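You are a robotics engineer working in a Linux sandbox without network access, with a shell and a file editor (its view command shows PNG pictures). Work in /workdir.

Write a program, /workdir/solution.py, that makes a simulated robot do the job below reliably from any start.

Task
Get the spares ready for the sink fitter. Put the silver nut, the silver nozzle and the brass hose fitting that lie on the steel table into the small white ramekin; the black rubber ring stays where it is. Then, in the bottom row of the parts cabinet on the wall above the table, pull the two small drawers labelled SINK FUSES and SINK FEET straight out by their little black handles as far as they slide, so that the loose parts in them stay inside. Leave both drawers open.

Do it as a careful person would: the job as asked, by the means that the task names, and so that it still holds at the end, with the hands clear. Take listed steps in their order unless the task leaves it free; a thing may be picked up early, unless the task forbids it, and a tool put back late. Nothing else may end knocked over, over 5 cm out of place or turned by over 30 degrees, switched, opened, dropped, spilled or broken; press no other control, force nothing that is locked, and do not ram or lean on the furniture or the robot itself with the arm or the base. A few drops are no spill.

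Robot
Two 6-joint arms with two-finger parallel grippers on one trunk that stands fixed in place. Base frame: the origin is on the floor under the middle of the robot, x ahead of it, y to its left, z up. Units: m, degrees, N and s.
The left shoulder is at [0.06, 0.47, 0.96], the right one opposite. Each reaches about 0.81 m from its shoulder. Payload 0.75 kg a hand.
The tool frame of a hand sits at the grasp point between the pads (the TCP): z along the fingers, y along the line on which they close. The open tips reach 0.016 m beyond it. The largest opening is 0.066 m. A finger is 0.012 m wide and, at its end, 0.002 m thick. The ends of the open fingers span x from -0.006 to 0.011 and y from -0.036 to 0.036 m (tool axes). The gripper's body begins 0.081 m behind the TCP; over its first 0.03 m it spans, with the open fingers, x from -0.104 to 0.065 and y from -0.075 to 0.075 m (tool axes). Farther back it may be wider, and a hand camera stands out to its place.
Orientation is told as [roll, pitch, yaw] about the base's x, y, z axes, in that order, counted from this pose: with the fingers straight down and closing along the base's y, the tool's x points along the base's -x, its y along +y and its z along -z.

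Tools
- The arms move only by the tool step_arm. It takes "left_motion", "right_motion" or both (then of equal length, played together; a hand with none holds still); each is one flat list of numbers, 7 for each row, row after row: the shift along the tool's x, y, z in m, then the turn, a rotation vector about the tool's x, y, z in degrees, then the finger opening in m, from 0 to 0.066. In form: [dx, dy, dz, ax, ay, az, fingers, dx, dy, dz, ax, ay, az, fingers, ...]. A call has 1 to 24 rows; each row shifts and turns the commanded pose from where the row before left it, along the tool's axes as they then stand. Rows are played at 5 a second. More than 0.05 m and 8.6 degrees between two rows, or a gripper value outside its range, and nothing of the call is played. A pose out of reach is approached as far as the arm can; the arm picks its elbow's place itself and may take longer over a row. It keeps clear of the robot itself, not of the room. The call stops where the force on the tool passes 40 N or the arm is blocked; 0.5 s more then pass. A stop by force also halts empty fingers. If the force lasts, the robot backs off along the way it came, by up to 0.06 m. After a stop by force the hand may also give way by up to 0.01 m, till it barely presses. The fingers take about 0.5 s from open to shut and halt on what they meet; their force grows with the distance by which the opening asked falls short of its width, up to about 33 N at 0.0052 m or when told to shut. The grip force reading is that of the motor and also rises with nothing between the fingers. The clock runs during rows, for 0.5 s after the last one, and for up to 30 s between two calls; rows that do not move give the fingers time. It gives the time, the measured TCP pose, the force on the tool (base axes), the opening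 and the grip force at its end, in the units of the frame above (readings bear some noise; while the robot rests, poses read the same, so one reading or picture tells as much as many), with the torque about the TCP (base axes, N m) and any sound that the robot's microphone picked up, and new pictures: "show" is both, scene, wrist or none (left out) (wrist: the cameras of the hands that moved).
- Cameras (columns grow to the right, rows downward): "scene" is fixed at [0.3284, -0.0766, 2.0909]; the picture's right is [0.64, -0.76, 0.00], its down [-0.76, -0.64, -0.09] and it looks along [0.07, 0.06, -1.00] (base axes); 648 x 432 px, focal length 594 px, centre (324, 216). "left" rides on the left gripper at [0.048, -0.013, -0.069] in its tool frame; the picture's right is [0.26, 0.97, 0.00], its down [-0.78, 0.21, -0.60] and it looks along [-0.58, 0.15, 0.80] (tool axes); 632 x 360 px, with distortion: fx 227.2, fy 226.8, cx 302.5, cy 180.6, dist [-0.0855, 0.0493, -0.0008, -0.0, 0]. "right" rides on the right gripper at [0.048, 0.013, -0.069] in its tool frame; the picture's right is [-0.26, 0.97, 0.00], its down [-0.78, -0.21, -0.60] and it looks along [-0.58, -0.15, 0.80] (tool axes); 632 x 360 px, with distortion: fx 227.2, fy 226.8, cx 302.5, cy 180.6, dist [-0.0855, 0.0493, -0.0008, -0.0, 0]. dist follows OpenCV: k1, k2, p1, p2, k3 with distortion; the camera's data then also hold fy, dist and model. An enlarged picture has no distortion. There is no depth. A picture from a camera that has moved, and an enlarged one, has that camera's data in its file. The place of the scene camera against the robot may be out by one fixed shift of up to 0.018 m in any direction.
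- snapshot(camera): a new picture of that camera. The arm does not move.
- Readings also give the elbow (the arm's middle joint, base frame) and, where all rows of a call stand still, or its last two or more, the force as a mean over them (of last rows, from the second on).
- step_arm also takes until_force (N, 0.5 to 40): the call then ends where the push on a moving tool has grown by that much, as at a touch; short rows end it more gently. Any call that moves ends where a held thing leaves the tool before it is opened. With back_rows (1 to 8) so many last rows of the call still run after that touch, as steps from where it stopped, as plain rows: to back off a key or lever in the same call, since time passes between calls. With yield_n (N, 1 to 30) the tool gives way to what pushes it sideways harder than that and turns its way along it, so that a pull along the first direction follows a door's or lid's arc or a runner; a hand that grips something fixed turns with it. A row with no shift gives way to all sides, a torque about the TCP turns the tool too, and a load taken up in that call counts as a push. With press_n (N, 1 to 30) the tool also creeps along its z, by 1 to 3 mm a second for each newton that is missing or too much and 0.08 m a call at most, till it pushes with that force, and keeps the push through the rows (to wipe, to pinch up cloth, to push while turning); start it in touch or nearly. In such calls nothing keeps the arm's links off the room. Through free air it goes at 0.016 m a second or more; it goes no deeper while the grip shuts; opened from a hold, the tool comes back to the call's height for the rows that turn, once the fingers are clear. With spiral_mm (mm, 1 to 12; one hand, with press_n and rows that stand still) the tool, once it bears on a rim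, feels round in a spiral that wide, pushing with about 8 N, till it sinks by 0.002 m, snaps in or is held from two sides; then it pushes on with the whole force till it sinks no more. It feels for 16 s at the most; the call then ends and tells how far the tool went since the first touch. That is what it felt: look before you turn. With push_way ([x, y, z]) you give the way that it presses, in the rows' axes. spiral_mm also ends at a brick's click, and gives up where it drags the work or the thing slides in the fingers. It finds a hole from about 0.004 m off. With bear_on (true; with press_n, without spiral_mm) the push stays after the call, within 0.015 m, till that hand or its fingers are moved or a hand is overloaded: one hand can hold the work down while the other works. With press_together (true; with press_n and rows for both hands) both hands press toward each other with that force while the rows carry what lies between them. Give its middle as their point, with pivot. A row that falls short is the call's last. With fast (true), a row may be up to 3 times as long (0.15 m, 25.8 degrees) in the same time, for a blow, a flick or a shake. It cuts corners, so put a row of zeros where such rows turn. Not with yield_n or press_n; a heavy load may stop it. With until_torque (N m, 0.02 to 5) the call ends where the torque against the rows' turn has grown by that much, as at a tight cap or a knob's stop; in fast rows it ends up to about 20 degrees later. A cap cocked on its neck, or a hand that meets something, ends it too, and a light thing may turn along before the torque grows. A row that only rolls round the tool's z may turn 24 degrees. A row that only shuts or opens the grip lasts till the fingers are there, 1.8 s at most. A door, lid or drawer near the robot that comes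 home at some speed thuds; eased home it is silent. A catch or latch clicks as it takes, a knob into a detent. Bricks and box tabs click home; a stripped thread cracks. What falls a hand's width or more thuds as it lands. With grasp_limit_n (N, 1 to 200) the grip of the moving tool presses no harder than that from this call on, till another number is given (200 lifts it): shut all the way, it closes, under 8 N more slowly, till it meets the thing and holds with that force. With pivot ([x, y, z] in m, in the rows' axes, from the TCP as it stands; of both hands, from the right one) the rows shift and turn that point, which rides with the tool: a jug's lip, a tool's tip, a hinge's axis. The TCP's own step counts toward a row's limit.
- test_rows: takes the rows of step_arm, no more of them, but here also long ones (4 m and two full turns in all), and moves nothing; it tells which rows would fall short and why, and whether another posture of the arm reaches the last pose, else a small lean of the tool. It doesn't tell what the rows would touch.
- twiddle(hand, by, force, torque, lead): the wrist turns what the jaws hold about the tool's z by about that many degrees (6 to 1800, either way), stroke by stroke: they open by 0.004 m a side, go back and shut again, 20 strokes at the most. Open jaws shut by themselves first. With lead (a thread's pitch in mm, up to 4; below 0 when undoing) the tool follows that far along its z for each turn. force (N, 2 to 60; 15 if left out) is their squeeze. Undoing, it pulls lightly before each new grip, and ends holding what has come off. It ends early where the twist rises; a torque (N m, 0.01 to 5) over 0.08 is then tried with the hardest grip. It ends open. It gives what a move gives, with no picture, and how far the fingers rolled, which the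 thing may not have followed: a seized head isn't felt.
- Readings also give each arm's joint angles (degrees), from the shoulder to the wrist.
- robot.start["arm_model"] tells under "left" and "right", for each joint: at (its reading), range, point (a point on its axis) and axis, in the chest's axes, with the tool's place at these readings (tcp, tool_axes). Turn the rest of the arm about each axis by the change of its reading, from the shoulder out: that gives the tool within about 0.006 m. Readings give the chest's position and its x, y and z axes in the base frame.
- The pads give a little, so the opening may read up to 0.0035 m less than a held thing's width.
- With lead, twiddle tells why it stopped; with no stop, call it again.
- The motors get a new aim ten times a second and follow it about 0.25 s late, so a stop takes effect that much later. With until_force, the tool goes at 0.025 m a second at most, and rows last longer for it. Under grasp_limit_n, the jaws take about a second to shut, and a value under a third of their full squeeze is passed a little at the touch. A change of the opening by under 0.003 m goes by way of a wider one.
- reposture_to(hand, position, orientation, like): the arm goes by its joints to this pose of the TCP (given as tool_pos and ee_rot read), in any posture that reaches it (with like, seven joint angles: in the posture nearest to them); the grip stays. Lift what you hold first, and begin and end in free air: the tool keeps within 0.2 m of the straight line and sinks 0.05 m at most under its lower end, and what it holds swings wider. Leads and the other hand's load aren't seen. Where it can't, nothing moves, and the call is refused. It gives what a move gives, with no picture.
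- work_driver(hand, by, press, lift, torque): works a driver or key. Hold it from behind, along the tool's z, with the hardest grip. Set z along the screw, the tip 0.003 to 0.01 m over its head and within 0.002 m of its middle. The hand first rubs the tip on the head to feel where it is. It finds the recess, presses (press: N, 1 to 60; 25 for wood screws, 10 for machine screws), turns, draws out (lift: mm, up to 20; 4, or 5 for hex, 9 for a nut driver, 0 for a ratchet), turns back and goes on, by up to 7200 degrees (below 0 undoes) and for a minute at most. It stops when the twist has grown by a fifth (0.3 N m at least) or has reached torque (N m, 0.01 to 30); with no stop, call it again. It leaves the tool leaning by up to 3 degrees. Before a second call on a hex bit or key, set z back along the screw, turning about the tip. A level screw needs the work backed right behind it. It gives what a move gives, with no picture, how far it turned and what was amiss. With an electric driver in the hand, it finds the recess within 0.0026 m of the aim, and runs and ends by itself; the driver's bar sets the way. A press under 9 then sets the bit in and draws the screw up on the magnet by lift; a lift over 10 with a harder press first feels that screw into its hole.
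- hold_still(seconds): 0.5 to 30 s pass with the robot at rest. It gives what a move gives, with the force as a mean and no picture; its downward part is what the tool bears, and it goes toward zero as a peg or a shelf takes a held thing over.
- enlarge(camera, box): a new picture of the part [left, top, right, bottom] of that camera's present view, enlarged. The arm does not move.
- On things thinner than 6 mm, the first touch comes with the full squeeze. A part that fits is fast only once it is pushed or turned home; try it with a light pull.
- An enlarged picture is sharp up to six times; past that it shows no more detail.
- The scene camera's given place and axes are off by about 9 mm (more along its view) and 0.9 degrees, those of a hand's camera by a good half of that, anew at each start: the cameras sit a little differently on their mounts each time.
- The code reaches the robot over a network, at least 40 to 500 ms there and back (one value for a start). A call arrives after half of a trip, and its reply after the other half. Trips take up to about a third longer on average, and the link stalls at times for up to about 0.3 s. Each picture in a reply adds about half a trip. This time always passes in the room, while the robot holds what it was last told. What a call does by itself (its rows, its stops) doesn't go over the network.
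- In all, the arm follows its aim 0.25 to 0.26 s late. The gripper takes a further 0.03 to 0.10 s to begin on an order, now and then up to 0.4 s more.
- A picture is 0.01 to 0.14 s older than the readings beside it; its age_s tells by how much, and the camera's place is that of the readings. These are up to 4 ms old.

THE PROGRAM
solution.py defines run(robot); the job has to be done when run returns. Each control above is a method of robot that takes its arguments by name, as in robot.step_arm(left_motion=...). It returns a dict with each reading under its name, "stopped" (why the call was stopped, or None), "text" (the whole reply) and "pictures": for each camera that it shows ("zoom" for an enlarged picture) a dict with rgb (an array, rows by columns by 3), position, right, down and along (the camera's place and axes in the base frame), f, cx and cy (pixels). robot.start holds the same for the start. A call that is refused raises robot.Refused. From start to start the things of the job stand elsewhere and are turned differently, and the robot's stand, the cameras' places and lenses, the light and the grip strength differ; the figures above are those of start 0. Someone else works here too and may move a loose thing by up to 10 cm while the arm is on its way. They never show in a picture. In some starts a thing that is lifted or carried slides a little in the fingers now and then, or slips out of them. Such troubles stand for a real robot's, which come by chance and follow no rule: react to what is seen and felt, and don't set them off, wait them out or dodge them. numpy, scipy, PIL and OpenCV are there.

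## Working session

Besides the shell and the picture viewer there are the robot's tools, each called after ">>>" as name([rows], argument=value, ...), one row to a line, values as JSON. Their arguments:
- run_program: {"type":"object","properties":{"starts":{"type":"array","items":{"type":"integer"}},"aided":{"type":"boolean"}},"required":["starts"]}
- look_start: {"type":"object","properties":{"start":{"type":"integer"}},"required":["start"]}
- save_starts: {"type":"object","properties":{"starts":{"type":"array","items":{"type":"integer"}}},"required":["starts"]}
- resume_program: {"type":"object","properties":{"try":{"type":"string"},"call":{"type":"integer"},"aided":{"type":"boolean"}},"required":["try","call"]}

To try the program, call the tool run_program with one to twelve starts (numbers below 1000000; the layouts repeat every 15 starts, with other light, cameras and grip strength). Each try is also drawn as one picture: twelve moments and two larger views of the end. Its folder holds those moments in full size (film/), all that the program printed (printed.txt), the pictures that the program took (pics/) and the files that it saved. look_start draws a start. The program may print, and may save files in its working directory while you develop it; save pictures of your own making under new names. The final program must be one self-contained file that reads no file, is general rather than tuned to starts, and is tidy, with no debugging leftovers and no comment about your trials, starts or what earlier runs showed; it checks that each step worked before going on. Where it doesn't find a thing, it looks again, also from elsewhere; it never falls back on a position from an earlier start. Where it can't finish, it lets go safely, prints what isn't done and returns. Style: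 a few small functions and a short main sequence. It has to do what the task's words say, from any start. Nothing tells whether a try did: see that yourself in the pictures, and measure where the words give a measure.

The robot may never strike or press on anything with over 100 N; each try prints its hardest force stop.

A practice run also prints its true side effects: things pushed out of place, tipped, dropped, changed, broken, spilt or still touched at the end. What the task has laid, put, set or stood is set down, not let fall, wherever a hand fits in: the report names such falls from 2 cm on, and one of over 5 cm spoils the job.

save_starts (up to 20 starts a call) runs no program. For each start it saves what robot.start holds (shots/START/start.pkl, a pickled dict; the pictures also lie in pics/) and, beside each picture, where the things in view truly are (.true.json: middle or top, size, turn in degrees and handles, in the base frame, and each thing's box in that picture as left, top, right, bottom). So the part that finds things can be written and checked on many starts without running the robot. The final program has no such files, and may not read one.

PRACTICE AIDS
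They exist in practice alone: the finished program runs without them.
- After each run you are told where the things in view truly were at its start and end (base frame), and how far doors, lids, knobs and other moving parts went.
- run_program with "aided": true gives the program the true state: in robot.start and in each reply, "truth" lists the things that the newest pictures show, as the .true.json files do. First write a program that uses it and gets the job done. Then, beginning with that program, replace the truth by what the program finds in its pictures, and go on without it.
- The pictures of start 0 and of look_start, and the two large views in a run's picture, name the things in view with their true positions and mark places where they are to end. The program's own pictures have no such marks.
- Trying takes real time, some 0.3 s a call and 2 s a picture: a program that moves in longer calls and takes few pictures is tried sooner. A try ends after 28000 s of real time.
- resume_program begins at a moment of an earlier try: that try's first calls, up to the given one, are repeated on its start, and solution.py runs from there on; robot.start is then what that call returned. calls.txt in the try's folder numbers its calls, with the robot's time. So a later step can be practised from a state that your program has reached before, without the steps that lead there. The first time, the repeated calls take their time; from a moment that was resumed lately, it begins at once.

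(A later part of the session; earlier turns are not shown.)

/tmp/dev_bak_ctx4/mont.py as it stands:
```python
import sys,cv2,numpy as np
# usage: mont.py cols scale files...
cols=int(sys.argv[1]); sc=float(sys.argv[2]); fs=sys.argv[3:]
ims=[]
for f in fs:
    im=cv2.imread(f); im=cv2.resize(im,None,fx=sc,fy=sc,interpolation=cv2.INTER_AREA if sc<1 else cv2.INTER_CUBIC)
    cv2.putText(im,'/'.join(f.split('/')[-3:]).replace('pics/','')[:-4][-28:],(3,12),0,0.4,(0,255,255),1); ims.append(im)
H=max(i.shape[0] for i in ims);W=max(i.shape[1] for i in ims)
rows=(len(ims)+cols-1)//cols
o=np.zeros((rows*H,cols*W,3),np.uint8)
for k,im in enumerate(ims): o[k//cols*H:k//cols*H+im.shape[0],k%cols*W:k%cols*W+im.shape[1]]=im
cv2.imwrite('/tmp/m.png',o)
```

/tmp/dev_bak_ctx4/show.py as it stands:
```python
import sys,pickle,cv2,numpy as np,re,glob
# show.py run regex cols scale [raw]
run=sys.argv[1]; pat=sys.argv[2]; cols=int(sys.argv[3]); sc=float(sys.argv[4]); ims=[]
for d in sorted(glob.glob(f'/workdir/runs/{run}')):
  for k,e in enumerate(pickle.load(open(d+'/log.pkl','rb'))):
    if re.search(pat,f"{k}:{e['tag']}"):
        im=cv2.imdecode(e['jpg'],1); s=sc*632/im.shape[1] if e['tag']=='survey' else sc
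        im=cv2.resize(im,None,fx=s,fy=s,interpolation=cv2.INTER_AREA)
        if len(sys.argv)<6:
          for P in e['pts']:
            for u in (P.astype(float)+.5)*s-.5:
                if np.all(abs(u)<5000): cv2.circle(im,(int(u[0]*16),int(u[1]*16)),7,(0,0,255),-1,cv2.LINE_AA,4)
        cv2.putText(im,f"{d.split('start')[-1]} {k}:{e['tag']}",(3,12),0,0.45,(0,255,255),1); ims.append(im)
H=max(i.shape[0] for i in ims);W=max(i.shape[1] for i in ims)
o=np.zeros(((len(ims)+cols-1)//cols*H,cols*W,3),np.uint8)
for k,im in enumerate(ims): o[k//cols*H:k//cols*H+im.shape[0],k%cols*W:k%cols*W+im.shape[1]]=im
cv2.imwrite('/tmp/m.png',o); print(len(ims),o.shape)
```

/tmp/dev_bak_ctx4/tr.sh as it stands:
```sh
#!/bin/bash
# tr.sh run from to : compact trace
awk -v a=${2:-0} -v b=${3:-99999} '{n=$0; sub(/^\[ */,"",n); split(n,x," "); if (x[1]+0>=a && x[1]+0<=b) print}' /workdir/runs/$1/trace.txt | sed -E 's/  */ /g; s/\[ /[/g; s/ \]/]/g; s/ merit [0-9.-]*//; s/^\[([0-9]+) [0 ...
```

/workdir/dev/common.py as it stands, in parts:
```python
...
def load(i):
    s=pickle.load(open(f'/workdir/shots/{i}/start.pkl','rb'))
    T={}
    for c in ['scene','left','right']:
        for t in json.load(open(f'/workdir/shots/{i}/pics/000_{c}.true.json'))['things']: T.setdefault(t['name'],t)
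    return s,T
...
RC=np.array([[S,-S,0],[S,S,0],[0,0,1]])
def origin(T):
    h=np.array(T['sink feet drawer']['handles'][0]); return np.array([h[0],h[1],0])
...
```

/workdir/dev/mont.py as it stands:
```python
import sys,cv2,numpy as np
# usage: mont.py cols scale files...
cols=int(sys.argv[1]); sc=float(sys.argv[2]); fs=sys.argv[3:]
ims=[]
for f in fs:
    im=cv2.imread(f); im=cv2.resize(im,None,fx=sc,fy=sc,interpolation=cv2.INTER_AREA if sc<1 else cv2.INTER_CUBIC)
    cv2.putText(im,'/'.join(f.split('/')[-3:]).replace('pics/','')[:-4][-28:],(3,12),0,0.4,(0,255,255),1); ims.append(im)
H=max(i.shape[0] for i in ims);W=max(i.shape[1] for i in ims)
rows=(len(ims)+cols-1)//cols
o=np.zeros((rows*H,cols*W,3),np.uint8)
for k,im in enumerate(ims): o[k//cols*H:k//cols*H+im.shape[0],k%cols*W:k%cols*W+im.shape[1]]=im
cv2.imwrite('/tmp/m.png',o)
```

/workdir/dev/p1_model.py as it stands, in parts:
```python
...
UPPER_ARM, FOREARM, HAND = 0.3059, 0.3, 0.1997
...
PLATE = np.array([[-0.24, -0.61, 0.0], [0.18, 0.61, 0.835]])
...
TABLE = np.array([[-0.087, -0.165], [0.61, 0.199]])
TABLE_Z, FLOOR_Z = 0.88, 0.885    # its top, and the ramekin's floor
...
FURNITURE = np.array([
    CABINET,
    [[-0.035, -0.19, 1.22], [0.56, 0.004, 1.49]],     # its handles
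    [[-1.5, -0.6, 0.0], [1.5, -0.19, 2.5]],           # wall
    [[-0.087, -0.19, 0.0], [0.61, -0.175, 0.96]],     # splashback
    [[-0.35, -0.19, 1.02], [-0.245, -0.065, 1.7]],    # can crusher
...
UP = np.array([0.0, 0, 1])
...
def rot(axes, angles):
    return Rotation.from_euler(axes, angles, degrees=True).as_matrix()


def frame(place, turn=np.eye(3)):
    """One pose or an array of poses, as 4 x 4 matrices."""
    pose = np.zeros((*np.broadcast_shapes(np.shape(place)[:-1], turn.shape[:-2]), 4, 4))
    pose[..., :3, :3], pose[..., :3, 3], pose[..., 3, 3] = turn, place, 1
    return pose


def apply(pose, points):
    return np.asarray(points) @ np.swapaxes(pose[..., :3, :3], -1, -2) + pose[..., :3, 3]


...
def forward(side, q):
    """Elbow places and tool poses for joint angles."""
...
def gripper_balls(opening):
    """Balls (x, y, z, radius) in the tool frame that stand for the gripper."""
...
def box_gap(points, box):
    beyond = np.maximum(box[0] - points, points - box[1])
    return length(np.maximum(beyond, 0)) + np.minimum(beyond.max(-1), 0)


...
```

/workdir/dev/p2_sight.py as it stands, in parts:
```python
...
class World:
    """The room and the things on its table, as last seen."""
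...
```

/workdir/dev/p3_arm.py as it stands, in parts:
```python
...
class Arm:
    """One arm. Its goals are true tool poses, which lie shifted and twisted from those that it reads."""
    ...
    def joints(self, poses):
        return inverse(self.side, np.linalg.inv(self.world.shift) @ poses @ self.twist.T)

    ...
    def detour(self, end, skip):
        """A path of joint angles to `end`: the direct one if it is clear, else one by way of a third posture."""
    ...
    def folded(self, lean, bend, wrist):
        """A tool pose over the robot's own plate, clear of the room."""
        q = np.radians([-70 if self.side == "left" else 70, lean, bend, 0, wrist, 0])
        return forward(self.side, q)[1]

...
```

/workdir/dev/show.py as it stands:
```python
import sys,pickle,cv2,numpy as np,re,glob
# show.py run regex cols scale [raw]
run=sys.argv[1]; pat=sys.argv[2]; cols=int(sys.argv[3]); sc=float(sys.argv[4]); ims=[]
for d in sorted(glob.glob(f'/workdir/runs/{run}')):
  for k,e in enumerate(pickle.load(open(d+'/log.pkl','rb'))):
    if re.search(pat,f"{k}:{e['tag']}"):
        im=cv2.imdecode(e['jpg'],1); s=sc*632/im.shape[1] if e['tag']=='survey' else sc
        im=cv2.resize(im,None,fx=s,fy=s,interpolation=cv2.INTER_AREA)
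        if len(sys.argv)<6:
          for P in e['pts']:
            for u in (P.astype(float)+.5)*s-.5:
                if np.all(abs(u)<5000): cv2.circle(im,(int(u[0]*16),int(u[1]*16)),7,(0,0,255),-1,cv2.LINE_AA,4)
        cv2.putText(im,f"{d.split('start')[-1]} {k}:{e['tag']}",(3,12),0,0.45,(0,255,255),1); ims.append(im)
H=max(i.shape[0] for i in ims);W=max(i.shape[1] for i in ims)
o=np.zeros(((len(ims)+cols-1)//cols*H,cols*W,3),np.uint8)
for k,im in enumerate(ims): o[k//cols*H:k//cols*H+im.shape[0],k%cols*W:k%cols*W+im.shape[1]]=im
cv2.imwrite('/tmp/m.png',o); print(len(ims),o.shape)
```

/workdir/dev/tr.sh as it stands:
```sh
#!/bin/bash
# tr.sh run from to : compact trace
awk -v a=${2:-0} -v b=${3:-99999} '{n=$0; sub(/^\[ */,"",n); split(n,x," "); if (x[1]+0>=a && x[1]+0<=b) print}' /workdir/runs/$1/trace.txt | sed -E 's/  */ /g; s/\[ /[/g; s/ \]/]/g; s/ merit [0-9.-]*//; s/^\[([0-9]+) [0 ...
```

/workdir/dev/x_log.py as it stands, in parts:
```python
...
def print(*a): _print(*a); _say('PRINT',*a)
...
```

View /tmp/m.png

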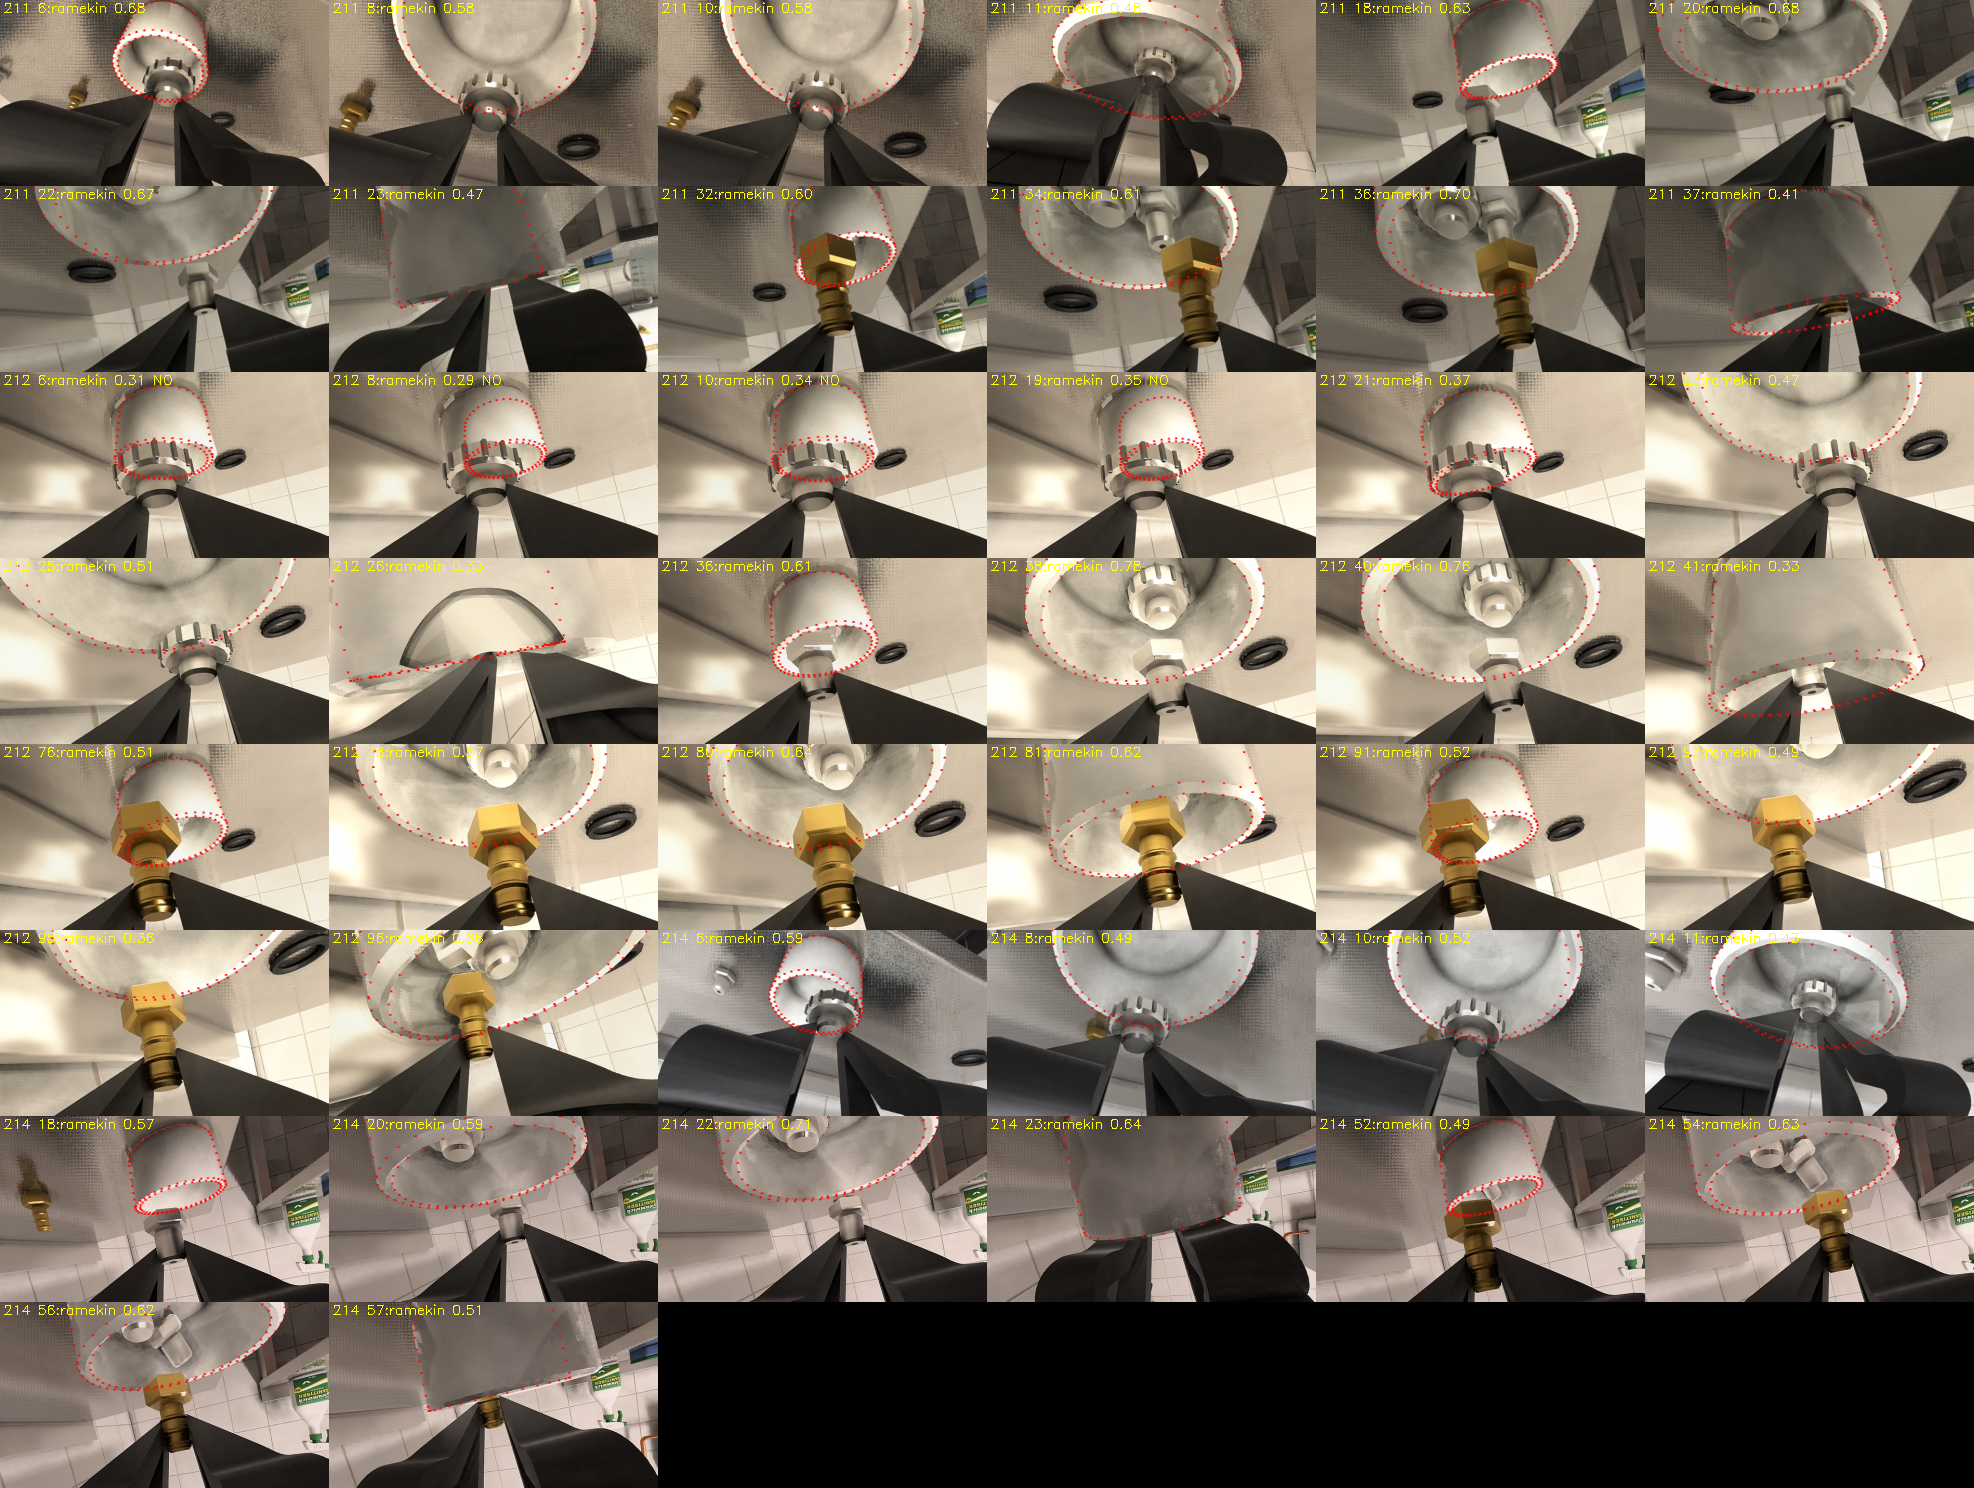

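```bash
cd /workdir; python3 dev/show.py '013_start215' '^11[3-9]:' 3 1.0; dev/tr.sh 013_start215 480 497 | cut -c1-200; dev/tr.sh 013_start215 | grep -E "calibrate|found" | cut -c1-90 | head -30; head -4 runs/013_start211/calls.txt | cut -c1-600; python3 - <<'E'
import pickle
s=pickle.load(open('/workdir/shots/1/start.pkl','rb'))
print({k:s[k] for k in s if k.startswith('right_')})
E
```

```text
7 (1071, 1896, 3)
480 sight#111 ramekin n=1 score 0.52 shift [-0.5 -0.5 -0.2] tilt 4.8
480 LETGO hose fitting believed [-4.3 6.2] gap 4 tilt 2 true [-1 4] gap 1 tilt 8
481 fingers 0.0201 moved [0.1 0.1 -0.8] lead [-1.2 -1.2 17.6] F [6.4, -4.6, 0.5] w 0.0205 bend 40
483 travel left at [158.9 221.6 1056.5] pitch 70 q [-71 -16 107 1 74 0] miss [-1.9 2.6 4.7] lead [-2.6 3.2 3.9] F [4.9, -11.2, 3.7] w 0.0205 bend 108
490 survey#112 cpu 10s rame 0.52 e[9 -7]; ring 0.62; nut 0.62 e[5 -14]; hose 0.50 IN e[7 -9]; nozz 0.57 IN e[7 -9]
490 == find_drawers right []
491 fingers 0.0660 moved [-2.5 -3.2 0.3] lead [-1.3 1.1 2.1] F [1.3, 3.2, 5.5] w 0.0662 bend 107
492 travel right at [209.8 -76.2 1145.5] pitch 29 q [70 -10 102 0 30 -0] miss [2.9 1 -8.9] lead [2 5.6 3.9] F [-5.7, -10.2, -5.6] w 0.0662 bend 102
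494 travel right at [387.9 -125.5 1205.9] pitch -20 q [71 19 89 72 -83 0] miss [-2.9 -4.8 3.8] lead [-1 0.2 6.3] F [-1.6, -11.0, -1.6] w 0.0662 bend 90
495 cabinet#113 col 0 score 0.32 moved(room) [-39.3 -20.2 -37.7] deg 14.5
496 label#114 SINK FUSES 1.25
496 label# SINK FEET 1.29
497 travel right at [461.5 -50.6 1205.9] pitch -20 q [64 41 50 70 -64 -1] miss [-1.5 1.9 -3.5] lead [1.3 -3.4 10.8] F [-10.3, -18.3, -5.8] w 0.0662 bend 51
14 calibrate#1 left 0.96 mount [-5.7 1.9 7]
15 found True shift [7.1 -10.1 -1.8] twist 0.2
48 found True shift [9.1 -13.4 -7.7] twist 1.9
79 found True shift [9.6 -13.3 -8.6] twist 2.0
123 found True shift [6.1 -9.4 1.7] twist 1.0
155 found True shift [5.9 -9.2 2.7] twist 0.9
190 found True shift [11.6 -11.4 1.2] twist 1.6
224 found True shift [10 -9.5 -1.2] twist 0.4
255 found True shift [8.8 -8.3 -1.7] twist 0.5
288 found True shift [9.8 -9.2 -1.4] twist 0.1
304 found True shift [7 0.5 2.2] twist 1.2
333 calibrate#75 right 0.98 mount [0.5 -1.5 -0.4]
334 found True shift [5.6 3.4 14.9] twist 8.8
344 found True shift [17 -41.1 15.2] twist 8.6
373 found True shift [13.8 -35.4 4] twist 0.6
383 found True shift [2.8 -3.1 3.4] twist 0.6
414 found True shift [3.8 3.2 3.2] twist 0.5
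448 found True shift [3.3 -2.3 3.4] twist 0.3
464 found True shift [4.9 3.5 3.6] twist 0.7
1 8.3 s step_arm
2 10.6 s step_arm
3 14.4 s step_arm
4 17.8 s step_arm
{'right_tool_pos': [0.2934, -0.4098, 0.759], 'right_ee_rot': [0.0, 0.1, 0.3], 'right_force': [0.0, 0.3, -0.8], 'right_torque': [-0.02, 0.0, 0.0], 'right_grip_width': 0.0662, 'right_finger_force': 0.1, 'right_joint angles': [14.5, 13.9, 0.0, 144.2, 0.1, 22.1, 14.1], 'right_elbow': [0.1874, -0.4383, 1.2383]}
```

View /tmp/m.png

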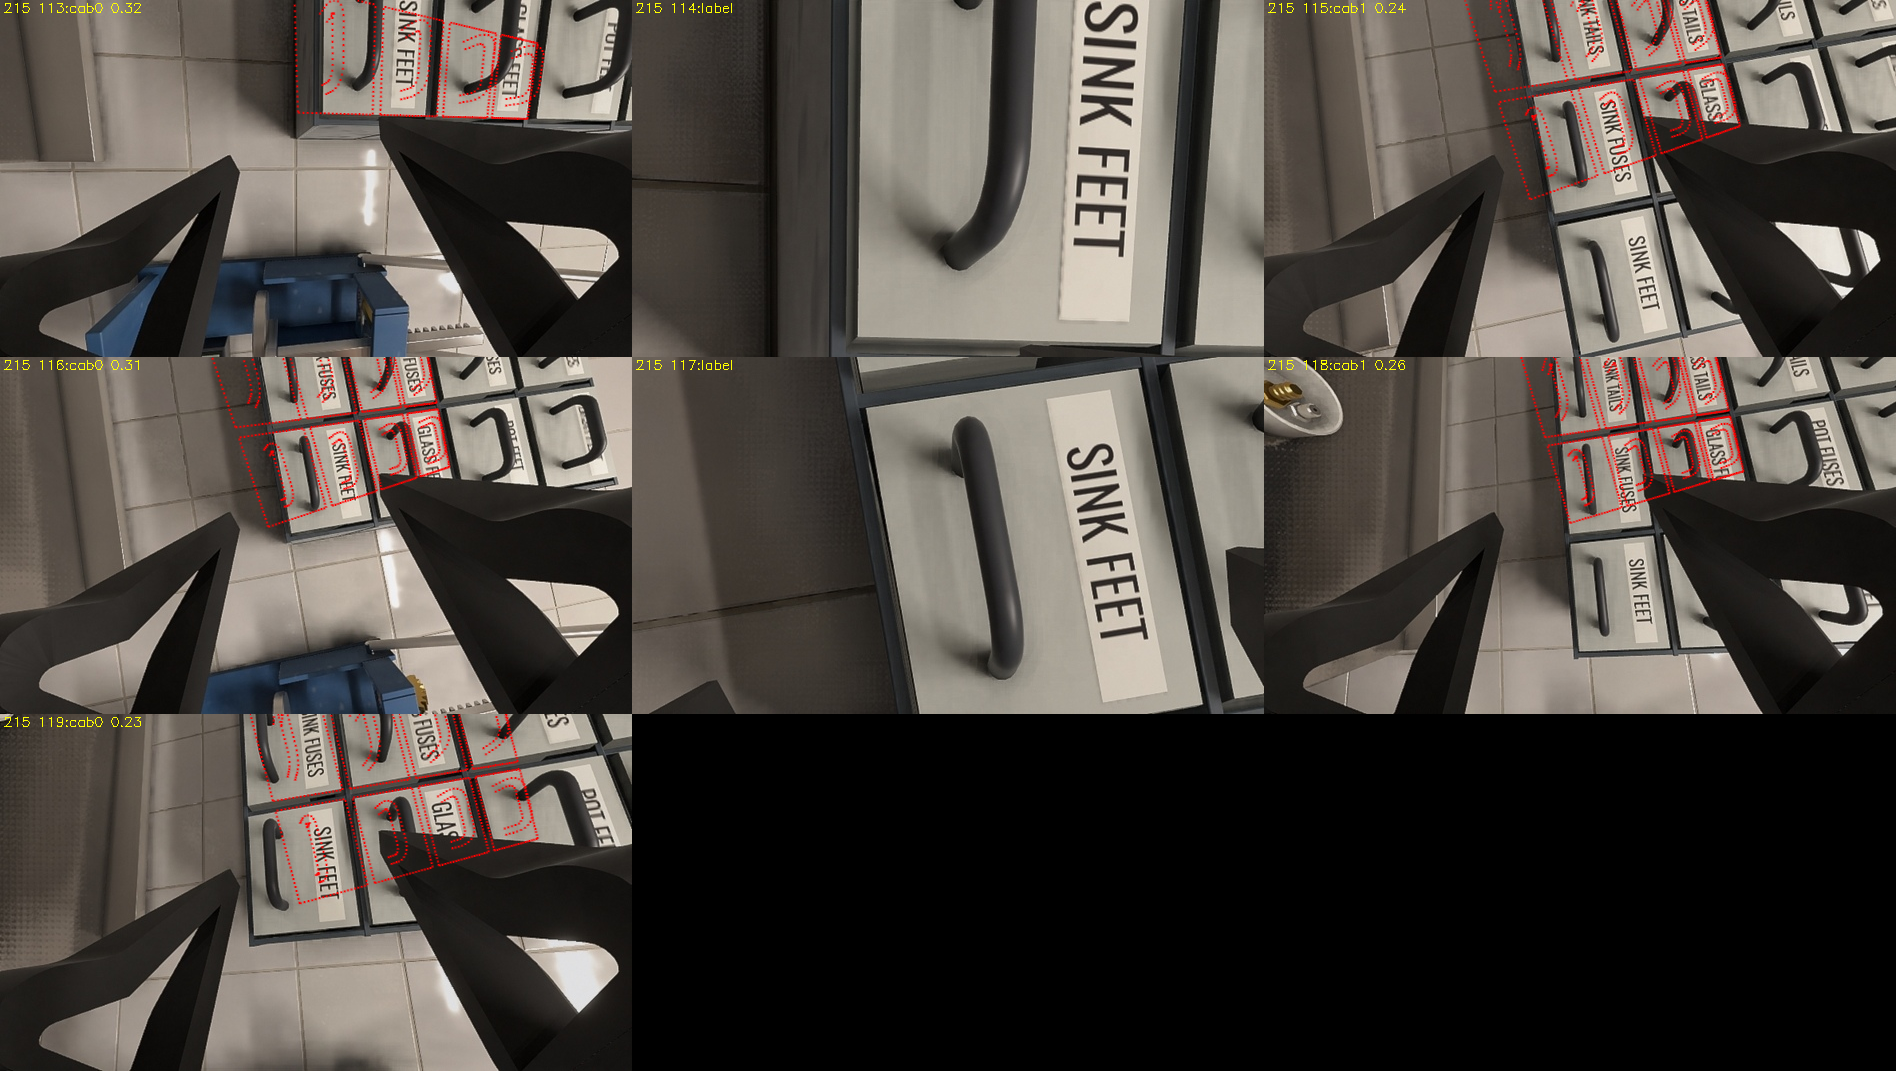

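```bash
cd /workdir; dev/tr.sh 013_start215 322 362 | cut -c1-170; dev/tr.sh 013_start211 82 108 | cut -c1-170;  python3 dev/show.py '013_start215' '^(7[5-9]|8[0-2]):[hf]' 3 1.0
```

```text
323 travel left at [157 222.2 1056.1] pitch 73 q [-70 -16 107 1 74 -0] miss [-3.7 1.2 4.7] lead [-2.6 3.5 2.6] F [5.5, -11.9, 5.0] w 0.0211 bend 108
330 survey#74 cpu 7s rame 0.52 e[8 -8]; ring 0.63; nut 0.62 e[5 -14]; hose 0.45 e[7 -13]; nozz 0.60 IN e[6 -8]
330 == pick_up right ['hose fitting']
331 fingers 0.0460 moved [-1 -0.1 6] lead [-1.4 0.5 1.5] F [1.3, -1.3, 0.0] w 0.0458 bend 107
332 travel right at [371.5 -163.2 1001.8] pitch 45 q [45 3 111 -1 21 1] miss [1.6 -0.6 -7.7] lead [-0.5 -1.3 -5.6] F [0.1, 2.2, 7.0] w 0.0458 bend 111
333 calibrate#75 right 0.98 mount [0.5 -1.5 -0.4]
334 sight#76 hose fitting n=3 score 0.49 shift [-4.2 30.2 -24.2] tilt 8.8
334 found True shift [5.6 3.4 14.9] twist 8.8
335 travel right at [157 -215.4 1070.8] pitch 72 q [70 -16 107 -0 74 -0] miss [-2.3 -0.6 -0.5] lead [-0.8 -0.1 7.3] F [1.6, 0.2, -9.3] w 0.0458 bend 108
342 survey#77 cpu 8s rame 0.50 e[8 -8]; ring 0.62; nut 0.62 e[5 -14]; hose 0.45 e[7 -13]; nozz 0.60 IN e[6 -9]
343 travel right at [386.1 -175.6 1001.8] pitch 45 q [49 9 107 -6 20 -4] miss [5.6 -1.4 2] lead [0.4 0.7 -4.5] F [-2.3, 1.1, 5.7] w 0.0458 bend 106
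344 sight#78 hose fitting n=3 score 0.52 shift [1.1 -0.9 -1.4] tilt 0.7
344 found True shift [17 -41.1 15.2] twist 8.6
345 travel right at [422.9 -123.7 966.4] pitch 45 q [49 23 96 -8 18 -2] miss [-1.2 -2.6 -8.5] lead [-0.4 4.8 2.3] F [-7.0, -11.4, 0.9] w 0.0458 bend 97
346 settle True calls 1 miss [-0.8 1.5 1] deg 1.0 lead [-0.4 2.8 18.1] F [-0.3, 0.2, -7.4] w 0.0458 bend 95
347 sight#79 hose fitting n=1 score 0.58 shift [2.5 -3.7 1.5] tilt 0.9
348 settle True calls 1 miss [0.3 -0.4 -0.6] deg 1.9 lead [2.4 2.2 1.4] F [-10.2, -9.3, 2.2] w 0.0458 bend 91
349 sight#80 hose fitting n=1 score 0.52 shift [-0.7 -0.1 1.1] tilt 0.5
350 settle True calls 1 miss [0.6 -0 0.9] deg 1.8 lead [-0.7 3.8 0.8] F [-8.9, -11.2, 3.1] w 0.0458 bend 87
351 sight#81 hose fitting n=1 score 0.49 shift [1.6 -1.1 0.7] tilt 0.3
352 fingers 0.0000 moved [0.5 1.9 1.7] lead [-1.4 2.1 -0.1] F [-5.6, -6.0, 1.8] w 0.0109 bend 87
353 == put_in_ramekin right []
353 release plan fall 7 slot [-7.5 1.4] held [27.3 0.1 34] at [626.1 -0.1 935.3] pitch 25 q [42 66 38 3 13 -12]
353 == put_on_table right []
355 sight#82 hose fitting n=1 score 0.42 shift [-1.3 -3.6 0.9] tilt 2.7
356 travel right at [457.1 -64.3 963.7] pitch 45 q [50 34 79 -6 24 -3] miss [1.6 -1.3 -0.5] lead [-1 3.8 2.5] F [-10.0, -12.8, -0.2] w 0.0109 bend 79
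356 == set_down right []
359 lower miss [0 0.8 3] lead [-0.6 1.1 8.8] F [-4.6, -3.3, -2.3] w 0.0109 bend 82
359 LETGO hose fitting believed [-186.5 -78] gap -5 tilt 1 true [-182 -72] gap -5 tilt 0
360 fingers 0.0199 moved [0 -0.2 0] lead [-0.6 1.3 8.8] F [1.2, 2.9, -0.9] w 0.0204 bend 82
361 PRINT out of the right arm's reach
362 travel right at [165.3 -254.2 1068.3] pitch 72 q [70 -16 107 0 74 -0] miss [1.3 -1.8 6.4] lead [-3.8 -2.1 2.4] F [5.5, 9.5, 4.6] w 0.0204 bend 107
82 survey#24 cpu 7s rame 0.52 e[-0 -14]; ring 0.43; nut 0.48 IN t20 e[-1 -12]; hose 0.55 e[-6 -11]; nozz 0.46 IN e[-3 -11]
82 == pick_up right ['hose fitting']
83 fingers 0.0460 moved [-1.4 -2.7 -0.8] lead [1.1 -0.9 6] F [1.5, 4.9, -1.1] w 0.0461 bend 106
84 travel right at [441.7 -200.4 991.7] pitch 40 q [37 18 96 -16 24 12] miss [4.4 -7.6 -9.6] lead [5.9 3.3 5.6] F [-12.1, -7.5, -0.6] w 0.0461 bend 96
85 sight#25 hose fitting n=3 score 0.46 shift [-18.2 15.1 15.7] tilt 6.0
85 found True shift [-31.2 -18.6 4.2] twist 5.1
86 travel right at [120.2 -237.4 1060.1] pitch 73 q [70 -16 107 -0 74 -0] miss [-1.9 2.5 5.2] lead [-1.3 -1.8 5.8] F [2.7, 8.5, 1.7] w 0.0461 bend 106
94 survey#26 cpu 6s rame 0.53 e[3 -14]; ring 0.43; nut 0.51 IN t18 e[-1 -13]; hose 0.55 e[-8 -10]; nozz 0.46 IN e[-5 -11]
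95 travel right at [446.7 -195.1 1001.8] pitch 45 q [40 16 96 -16 25 15] miss [2.1 -1.6 -5.1] lead [4.8 -0 3.6] F [-8.8, -6.4, -0.3] w 0.0461 bend 96
96 sight#27 hose fitting n=3 score 0.45 shift [3 -0.3 0.6] tilt 0.7
96 found True shift [-11.7 -26.1 4.8] twist 5.2
97 travel right at [498.6 -158.2 966.4] pitch 45 q [39 29 85 -17 22 15] miss [0 -2 -5] lead [6 1.2 5.7] F [-11.0, -7.6, 0.6] w 0.0461 bend 85
97 settle True calls 0 miss [0 -2 -5] deg 0.8 lead [6 1.2 5.7] F [-11.0, -7.6, 0.6] w 0.0461 bend 85
98 sight#28 hose fitting n=1 score 0.53 shift [-1.3 -3.8 1.1] tilt 1.3
100 settle True calls 2 miss [0.7 -0.1 0.9] deg 0.6 lead [0.5 1.6 22.5] F [14.2, 12.2, -2.7] w 0.0461 bend 82
101 sight#29 hose fitting n=1 score 0.48 shift [-0.9 -0.4 1.6] tilt 0.5
102 settle True calls 1 miss [0.5 0.6 -1] deg 0.9 lead [3.1 2.9 6.2] F [-11.3, -9.4, 2.5] w 0.0461 bend 79
103 sight#30 hose fitting n=1 score 0.47 shift [1.7 -0.3 0.7] tilt 1.1
104 settle True calls 1 miss [1.1 0.8 0.5] deg 1.8 lead [3.8 0.3 5.3] F [-12.4, -9.6, 1.0] w 0.0461 bend 79
105 sight#31 hose fitting n=1 score 0.50 shift [-0.6 -0.5 -0.1] tilt 0.5
106 fingers 0.0000 moved [2.9 -1.9 0.3] lead [1.7 2.3 4.3] F [-7.7, -7.8, 3.3] w 0.0114 bend 78
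107 == put_in_ramekin right []
107 release plan fall 5 slot [-19.5 5.2] held [30.9 0.2 32.9] at [510.4 53.3 935.3] pitch 40 q [49 60 41 6 29 -14]
108 travel right at [473.9 -15.6 992.5] pitch 40 q [47 39 66 10 25 -20] miss [-3.5 2.2 1] lead [2.1 3 7.7] F [-12.8, -13.1, -1.9] w 0.0114 bend 66
7 (1071, 1896, 3)
```

View /tmp/m.png

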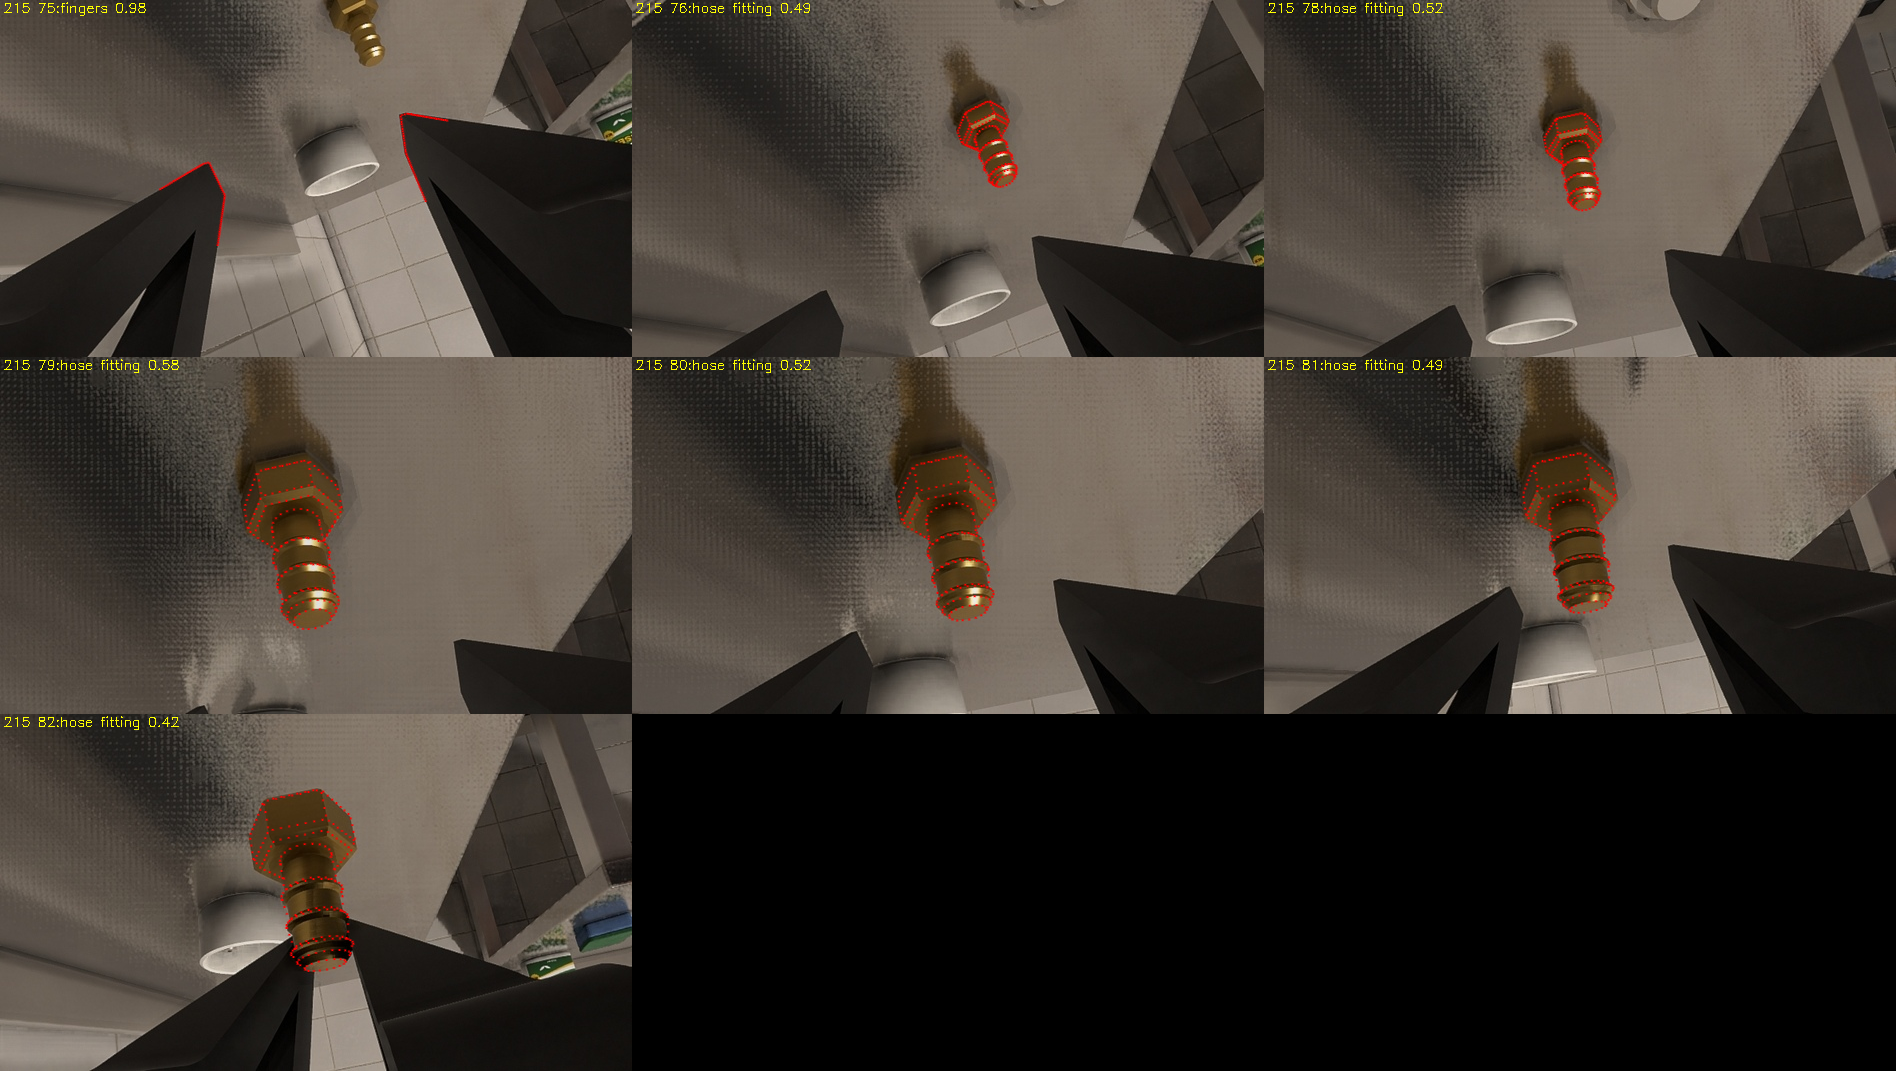

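```bash
cd /workdir/dev; cat t_flow.py; cat vis.py | head -30; ls ../runs/013_start211/ ../runs/013_start211/film; grep -l "blocked" ../runs/*/trace.txt ../runs/*/printed.txt
```

```text
# dry run on a purely kinematic stand-in: catches Python errors and planning dead ends only
import sys,os
os.chdir('/tmp'); sys.path.insert(0,'/workdir/dev')
for f in ('p1_model','p2_sight','p3_arm','p4_job'): exec(compile(open(f'/workdir/dev/{f}.py').read(),f'/workdir/dev/{f}.py','exec'))
from common import load,origin,RC
NAMES={'nut':'wash arm nut','nozzle':'rinse nozzle','hose fitting':'hose tail','ramekin':'ramekin'}
s0,T=load(int(sys.argv[1]))
class Fake:
    class Refused(Exception): pass
    def __init__(s):
        s.start=s0; s.pose={k:frame(s0[k+'_tool_pos'],rot('xyz',s0[k+'_ee_rot'])@np.diag([-1.,1,-1])) for k in SHOULDER}; s.w={k:.066 for k in SHOULDER}; s.t=0; s.aim=dict(s.pose)
        s.cam={k:np.linalg.inv(s.pose[k])@View(s0['pictures'][k]).pose for k in SHOULDER}
    def rep(s):
        r=dict(stopped=None,text='',time=s.t)
        for k,P in s.pose.items():
            r[k+'_tool_pos']=P[:3,3]; r[k+'_ee_rot']=Rotation.from_matrix(P[:3,:3]@np.diag([-1.,1,-1])).as_euler('xyz',degrees=True); r[k+'_grip_width']=s.w[k]
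        return r
    def step_arm(s,**kw):
        for k in SHOULDER:
            rows=np.reshape(kw.get(k+'_motion',[]),(-1,7)); assert len(rows)<=24
            for r in rows:
                assert length(r[:3])<=.05 and length(r[3:6])<=8.6
                s.aim[k]=s.aim[k]@frame(r[:3],Rotation.from_rotvec(r[3:6],degrees=True).as_matrix()); s.w[k]=max(r[6],.014); s.t+=.2
                c,q=inverse(k,s.aim[k]),inverse(k,s.pose[k]); b=float(os.environ.get('K',1.05))*np.radians([0.13,0.45+1.05*length((s.pose[k][:3,3]-SHOULDER[k])[:2]),0.3,0.1,0.17,0.05])
                s.pose[k]=forward(k,np.clip(q,c-b,c+b))[1]
                if s.pose[k][2,3]>1.15 and r[6]==0 and (s.pose[k][:3,3]-origin(T))@RC[:,1]>.128: s.pose[k][:3,3]-=RC[:,1]*((s.pose[k][:3,3]-origin(T))@RC[:,1]-.128)
        s.t+=.7; return s.rep()
    def reposture_to(s,hand,position,orientation,like): s.aim[hand]=s.pose[hand]=frame(position,rot('xyz',orientation)@np.diag([-1.,1,-1])); return s.rep()
    def snapshot(s,camera): return dict(pictures={camera:s0['pictures'][camera]})
    def enlarge(s,camera,box):
        p=dict(s0['pictures'][camera]); H,W=p['rgb'].shape[:2]; assert 0<=box[0]<box[2]<=W and 0<=box[1]<box[3]<=H,box
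        k=W/(box[2]-box[0]); p['rgb']=cv2.resize(p['rgb'][box[1]:box[3],box[0]:box[2]],(W,H),interpolation=cv2.INTER_CUBIC); p['f']*=k; p['cx']=(p['cx']-box[0])*k; p['cy']=(p['cy']-box[1])*k
        if camera!='scene':
            C=s.pose[camera]@s.cam[camera]; p.update(position=C[:3,3],right=C[:3,0],down=C[:3,1],along=C[:3,2])
        return dict(pictures=dict(zoom=p))
real=View.fit
def fit(v,shape,pose,leeway,grain,blur,tries=0,rounds=0):
    real(v,shape,pose,leeway,grain,blur,50,1); return Fit(.6,5+(pose[2,2]>.99),pose)
View.fit=fit; right_colour=lambda *a:True
label_misfit=lambda v,room,h,text:0.2 if (text=='SINK FEET')==(h[0]<.05) else .6
def find_room(w): w.room=frame(origin(T),RC); w.correction=np.eye(4); w.eye=s0['pictures']['scene']['position']; w.first=True
World.find_room=find_room
def survey(w,names=None):
    w.table_view()
    if w.first:
        for k,n in NAMES.items():
            if n in T and k not in sys.argv[2:]: w.things[k]=SHAPES[k].resting(np.array(T[n]['centre']))
    w.first=False; return {}
World.survey=survey
exec(compile(open('/workdir/dev/x_log.py').read(),'/workdir/dev/x_log.py','exec'))
run(Fake())
import sys,pickle,time,re,glob
for _f in ('p1_model','p2_sight','p3_arm','p4_job'): exec(compile(open(f'/workdir/dev/{_f}.py').read(),f'/workdir/dev/{_f}.py','exec'))
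from common import load,origin,RC,save
np.set_printoptions(suppress=True,linewidth=200)
NAMES={'nut':'wash arm nut','nozzle':'rinse nozzle','hose fitting':'hose tail','ramekin':'ramekin'}
def entries(runs,pat=''):
    for d in sorted(glob.glob(f'/workdir/runs/{runs}')):
        try: L=pickle.load(open(d+'/log.pkl','rb'))
        except FileNotFoundError: continue
        for k,e in enumerate(L):
            if re.search(pat,f"{k}:{e['tag']}"): e['id']=f"{d.split('/')[-1].replace('_start','_')}#{k}"; yield e
def view_of(e):
    P=e['pose']; return View(dict(rgb=cv2.imdecode(e['jpg'],1)[...,::-1].copy(),f=e['f'],cx=e['centre'][0]+.5,cy=e['centre'][1]+.5,position=P[:3,3],right=P[:3,0],down=P[:3,1],along=P[:3,2]))
def draw(view,shape,pose,im=None,k=1,col=(255,0,0)):
    if im is None: im=cv2.resize(view.rgb,None,fx=k,fy=k,interpolation=cv2.INTER_CUBIC)
    for u in (view.project(view.outline(shape,pose)[0])+.5)*k-.5:
        if np.all(abs(u)<5000): cv2.circle(im,(int(u[0]*16),int(u[1]*16)),9,col,-1,cv2.LINE_AA,4)
    return im
def crop(view,shape,pose,size=260,rad=0.028,text='',over=True):
    c=apply(pose,[0,0,getattr(shape,'height',0)/2]); u=view.project(c); r=rad*view.f/((c-view.eye)@view.pose[:3,2]); k=size/2/r
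    im=cv2.warpAffine(view.rgb,np.array([[k,0,size/2-k*u[0]],[0,k,size/2-k*u[1]]]),(size,size),flags=cv2.INTER_CUBIC)
    if over:
        for v in (view.project(view.outline(shape,pose)[0])-u)*k+size/2: cv2.circle(im,(int(v[0]*16),int(v[1]*16)),8,(255,0,0),-1,cv2.LINE_AA,4)
    cv2.putText(im,text,(2,12),0,0.42,(255,255,0),1); return im
def sheet(ims,cols,f='/tmp/m.png'):
    H=max(i.shape[0] for i in ims);W=max(i.shape[1] for i in ims)
    o=np.zeros(((len(ims)+cols-1)//cols*H,cols*W,3),np.uint8)
    for k,im in enumerate(ims): o[k//cols*H:k//cols*H+im.shape[0],k%cols*W:k%cols*W+im.shape[1]]=im
    save(f,o)
../runs/013_start211/:
calls.txt
film
film.png
log.pkl
pics
printed.txt
solution.py
trace.txt

../runs/013_start211/film:
00_0s.png
01_18s.png
02_40s.png
03_64s.png
04_87s.png
05_106s.png
06_132s.png
07_163s.png
08_195s.png
09_242s.png
10_290s.png
11_326s.png
../runs/013_start211/trace.txt
```

```bash
cd /workdir/dev; export OMP_NUM_THREADS=1 OPENBLAS_NUM_THREADS=1; cat > /tmp/t.py <<'E'
import sys; sys.path.insert(0,'/workdir/dev')
from vis import *
s,T=load(1)
class R: pass
r=R(); r.start=s
def fr(w): w.room=frame([.4701,-.1661,0],rot('z',44.6)); w.correction=np.eye(4)
World.find_room=fr
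w=World(r); a=Arm('right',w)
goal=a.folded(-16,107,74); path=a.detour(a.joints(goal),())
true=frame(origin(T),RC)
balls=gripper_balls(.066)
for q in path[::2]:
    e,t=forward('right',q); P=apply(t,balls[:,:3]); links=np.linspace(e,apply(t,-HAND*UP),8)
    pts=np.r_[P,links]; rad=np.r_[balls[:,3],np.full(8,.045)]; loc=apply(np.linalg.inv(true),pts)
    g={f'F{i}':(box_gap(loc,b)-rad) for i,b in enumerate(FURNITURE)}; g['table']=box_gap(loc,np.c_[TABLE,[0,TABLE_Z]])-rad; g['plate']=box_gap(pts,PLATE)-rad
    k=sorted(g,key=lambda k:g[k].min())[:3]
    print(np.round(np.degrees(q)),np.round(t[:3,3],3),[(n,int(g[n].min()*1000),int(g[n].argmin())-len(balls)) for n in k])
E
python3 /tmp/t.py; python3 mont.py 2 1.0 ../runs/013_start211/film/00_0s.png ../runs/013_start211/film/01_18s.png
```

```text
[ 14.  25. 133.   0.  22.  14.] [ 0.293 -0.41   0.759] [('F4', -14, 5), ('F5', 5, 2), ('F2', 40, -5)]
[ 18.  22. 131.   0.  25.  13.] [ 0.3   -0.391  0.774] [('F4', -11, 6), ('F5', 13, 3), ('plate', 54, -6)]
[ 22.  20. 130.   0.  29.  12.] [ 0.304 -0.372  0.791] [('F4', 0, 6), ('F5', 22, 3), ('plate', 62, -6)]
[ 26.  17. 128.   0.  32.  11.] [ 0.306 -0.352  0.808] [('F4', 6, 7), ('F5', 32, 3), ('plate', 71, -6)]
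[ 29.  14. 126.   0.  36.  10.] [ 0.304 -0.333  0.827] [('F4', 19, 7), ('F5', 40, 4), ('table', 72, -5)]
[ 33.  11. 124.   0.  39.   9.] [ 0.301 -0.314  0.846] [('F4', 35, 7), ('F5', 50, 4), ('table', 78, -5)]
[ 37.   9. 123.   0.  43.   8.] [ 0.294 -0.296  0.866] [('F4', 52, 7), ('F5', 61, 5), ('plate', 87, -90)]
[ 40.   6. 121.   0.  46.   8.] [ 0.285 -0.278  0.886] [('F4', 50, -21), ('F5', 71, 5), ('plate', 87, -130)]
[ 44.   3. 119.   0.  50.   7.] [ 0.274 -0.263  0.907] [('F4', 57, -21), ('F5', 83, 5), ('plate', 88, -146)]
[ 48.   0. 117.   0.  53.   6.] [ 0.261 -0.249  0.928] [('F4', 71, -14), ('F5', 93, 3), ('plate', 93, -146)]
[ 51.  -2. 116.   0.  57.   5.] [ 0.245 -0.237  0.95 ] [('F4', 88, -14), ('F5', 100, 3), ('plate', 104, -146)]
[ 55.  -5. 114.   0.  60.   4.] [ 0.228 -0.228  0.971] [('F4', 105, -14), ('F5', 107, 3), ('plate', 121, -146)]
[ 59.  -8. 112.   0.  64.   3.] [ 0.21  -0.221  0.993] [('F5', 114, 3), ('F4', 121, -14), ('plate', 141, -148)]
[ 63. -11. 110.   0.  67.   2.] [ 0.191 -0.217  1.014] [('F5', 119, 3), ('F4', 136, 4), ('plate', 162, -148)]
[ 66. -13. 109.   0.  71.   1.] [ 0.171 -0.217  1.035] [('F5', 124, 3), ('F4', 143, 4), ('plate', 183, -148)]
[ 70. -16. 107.   0.  74.  -0.] [ 0.151 -0.219  1.056] [('F5', 129, 3), ('F4', 150, 4), ('F2', 181, 0)]
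```

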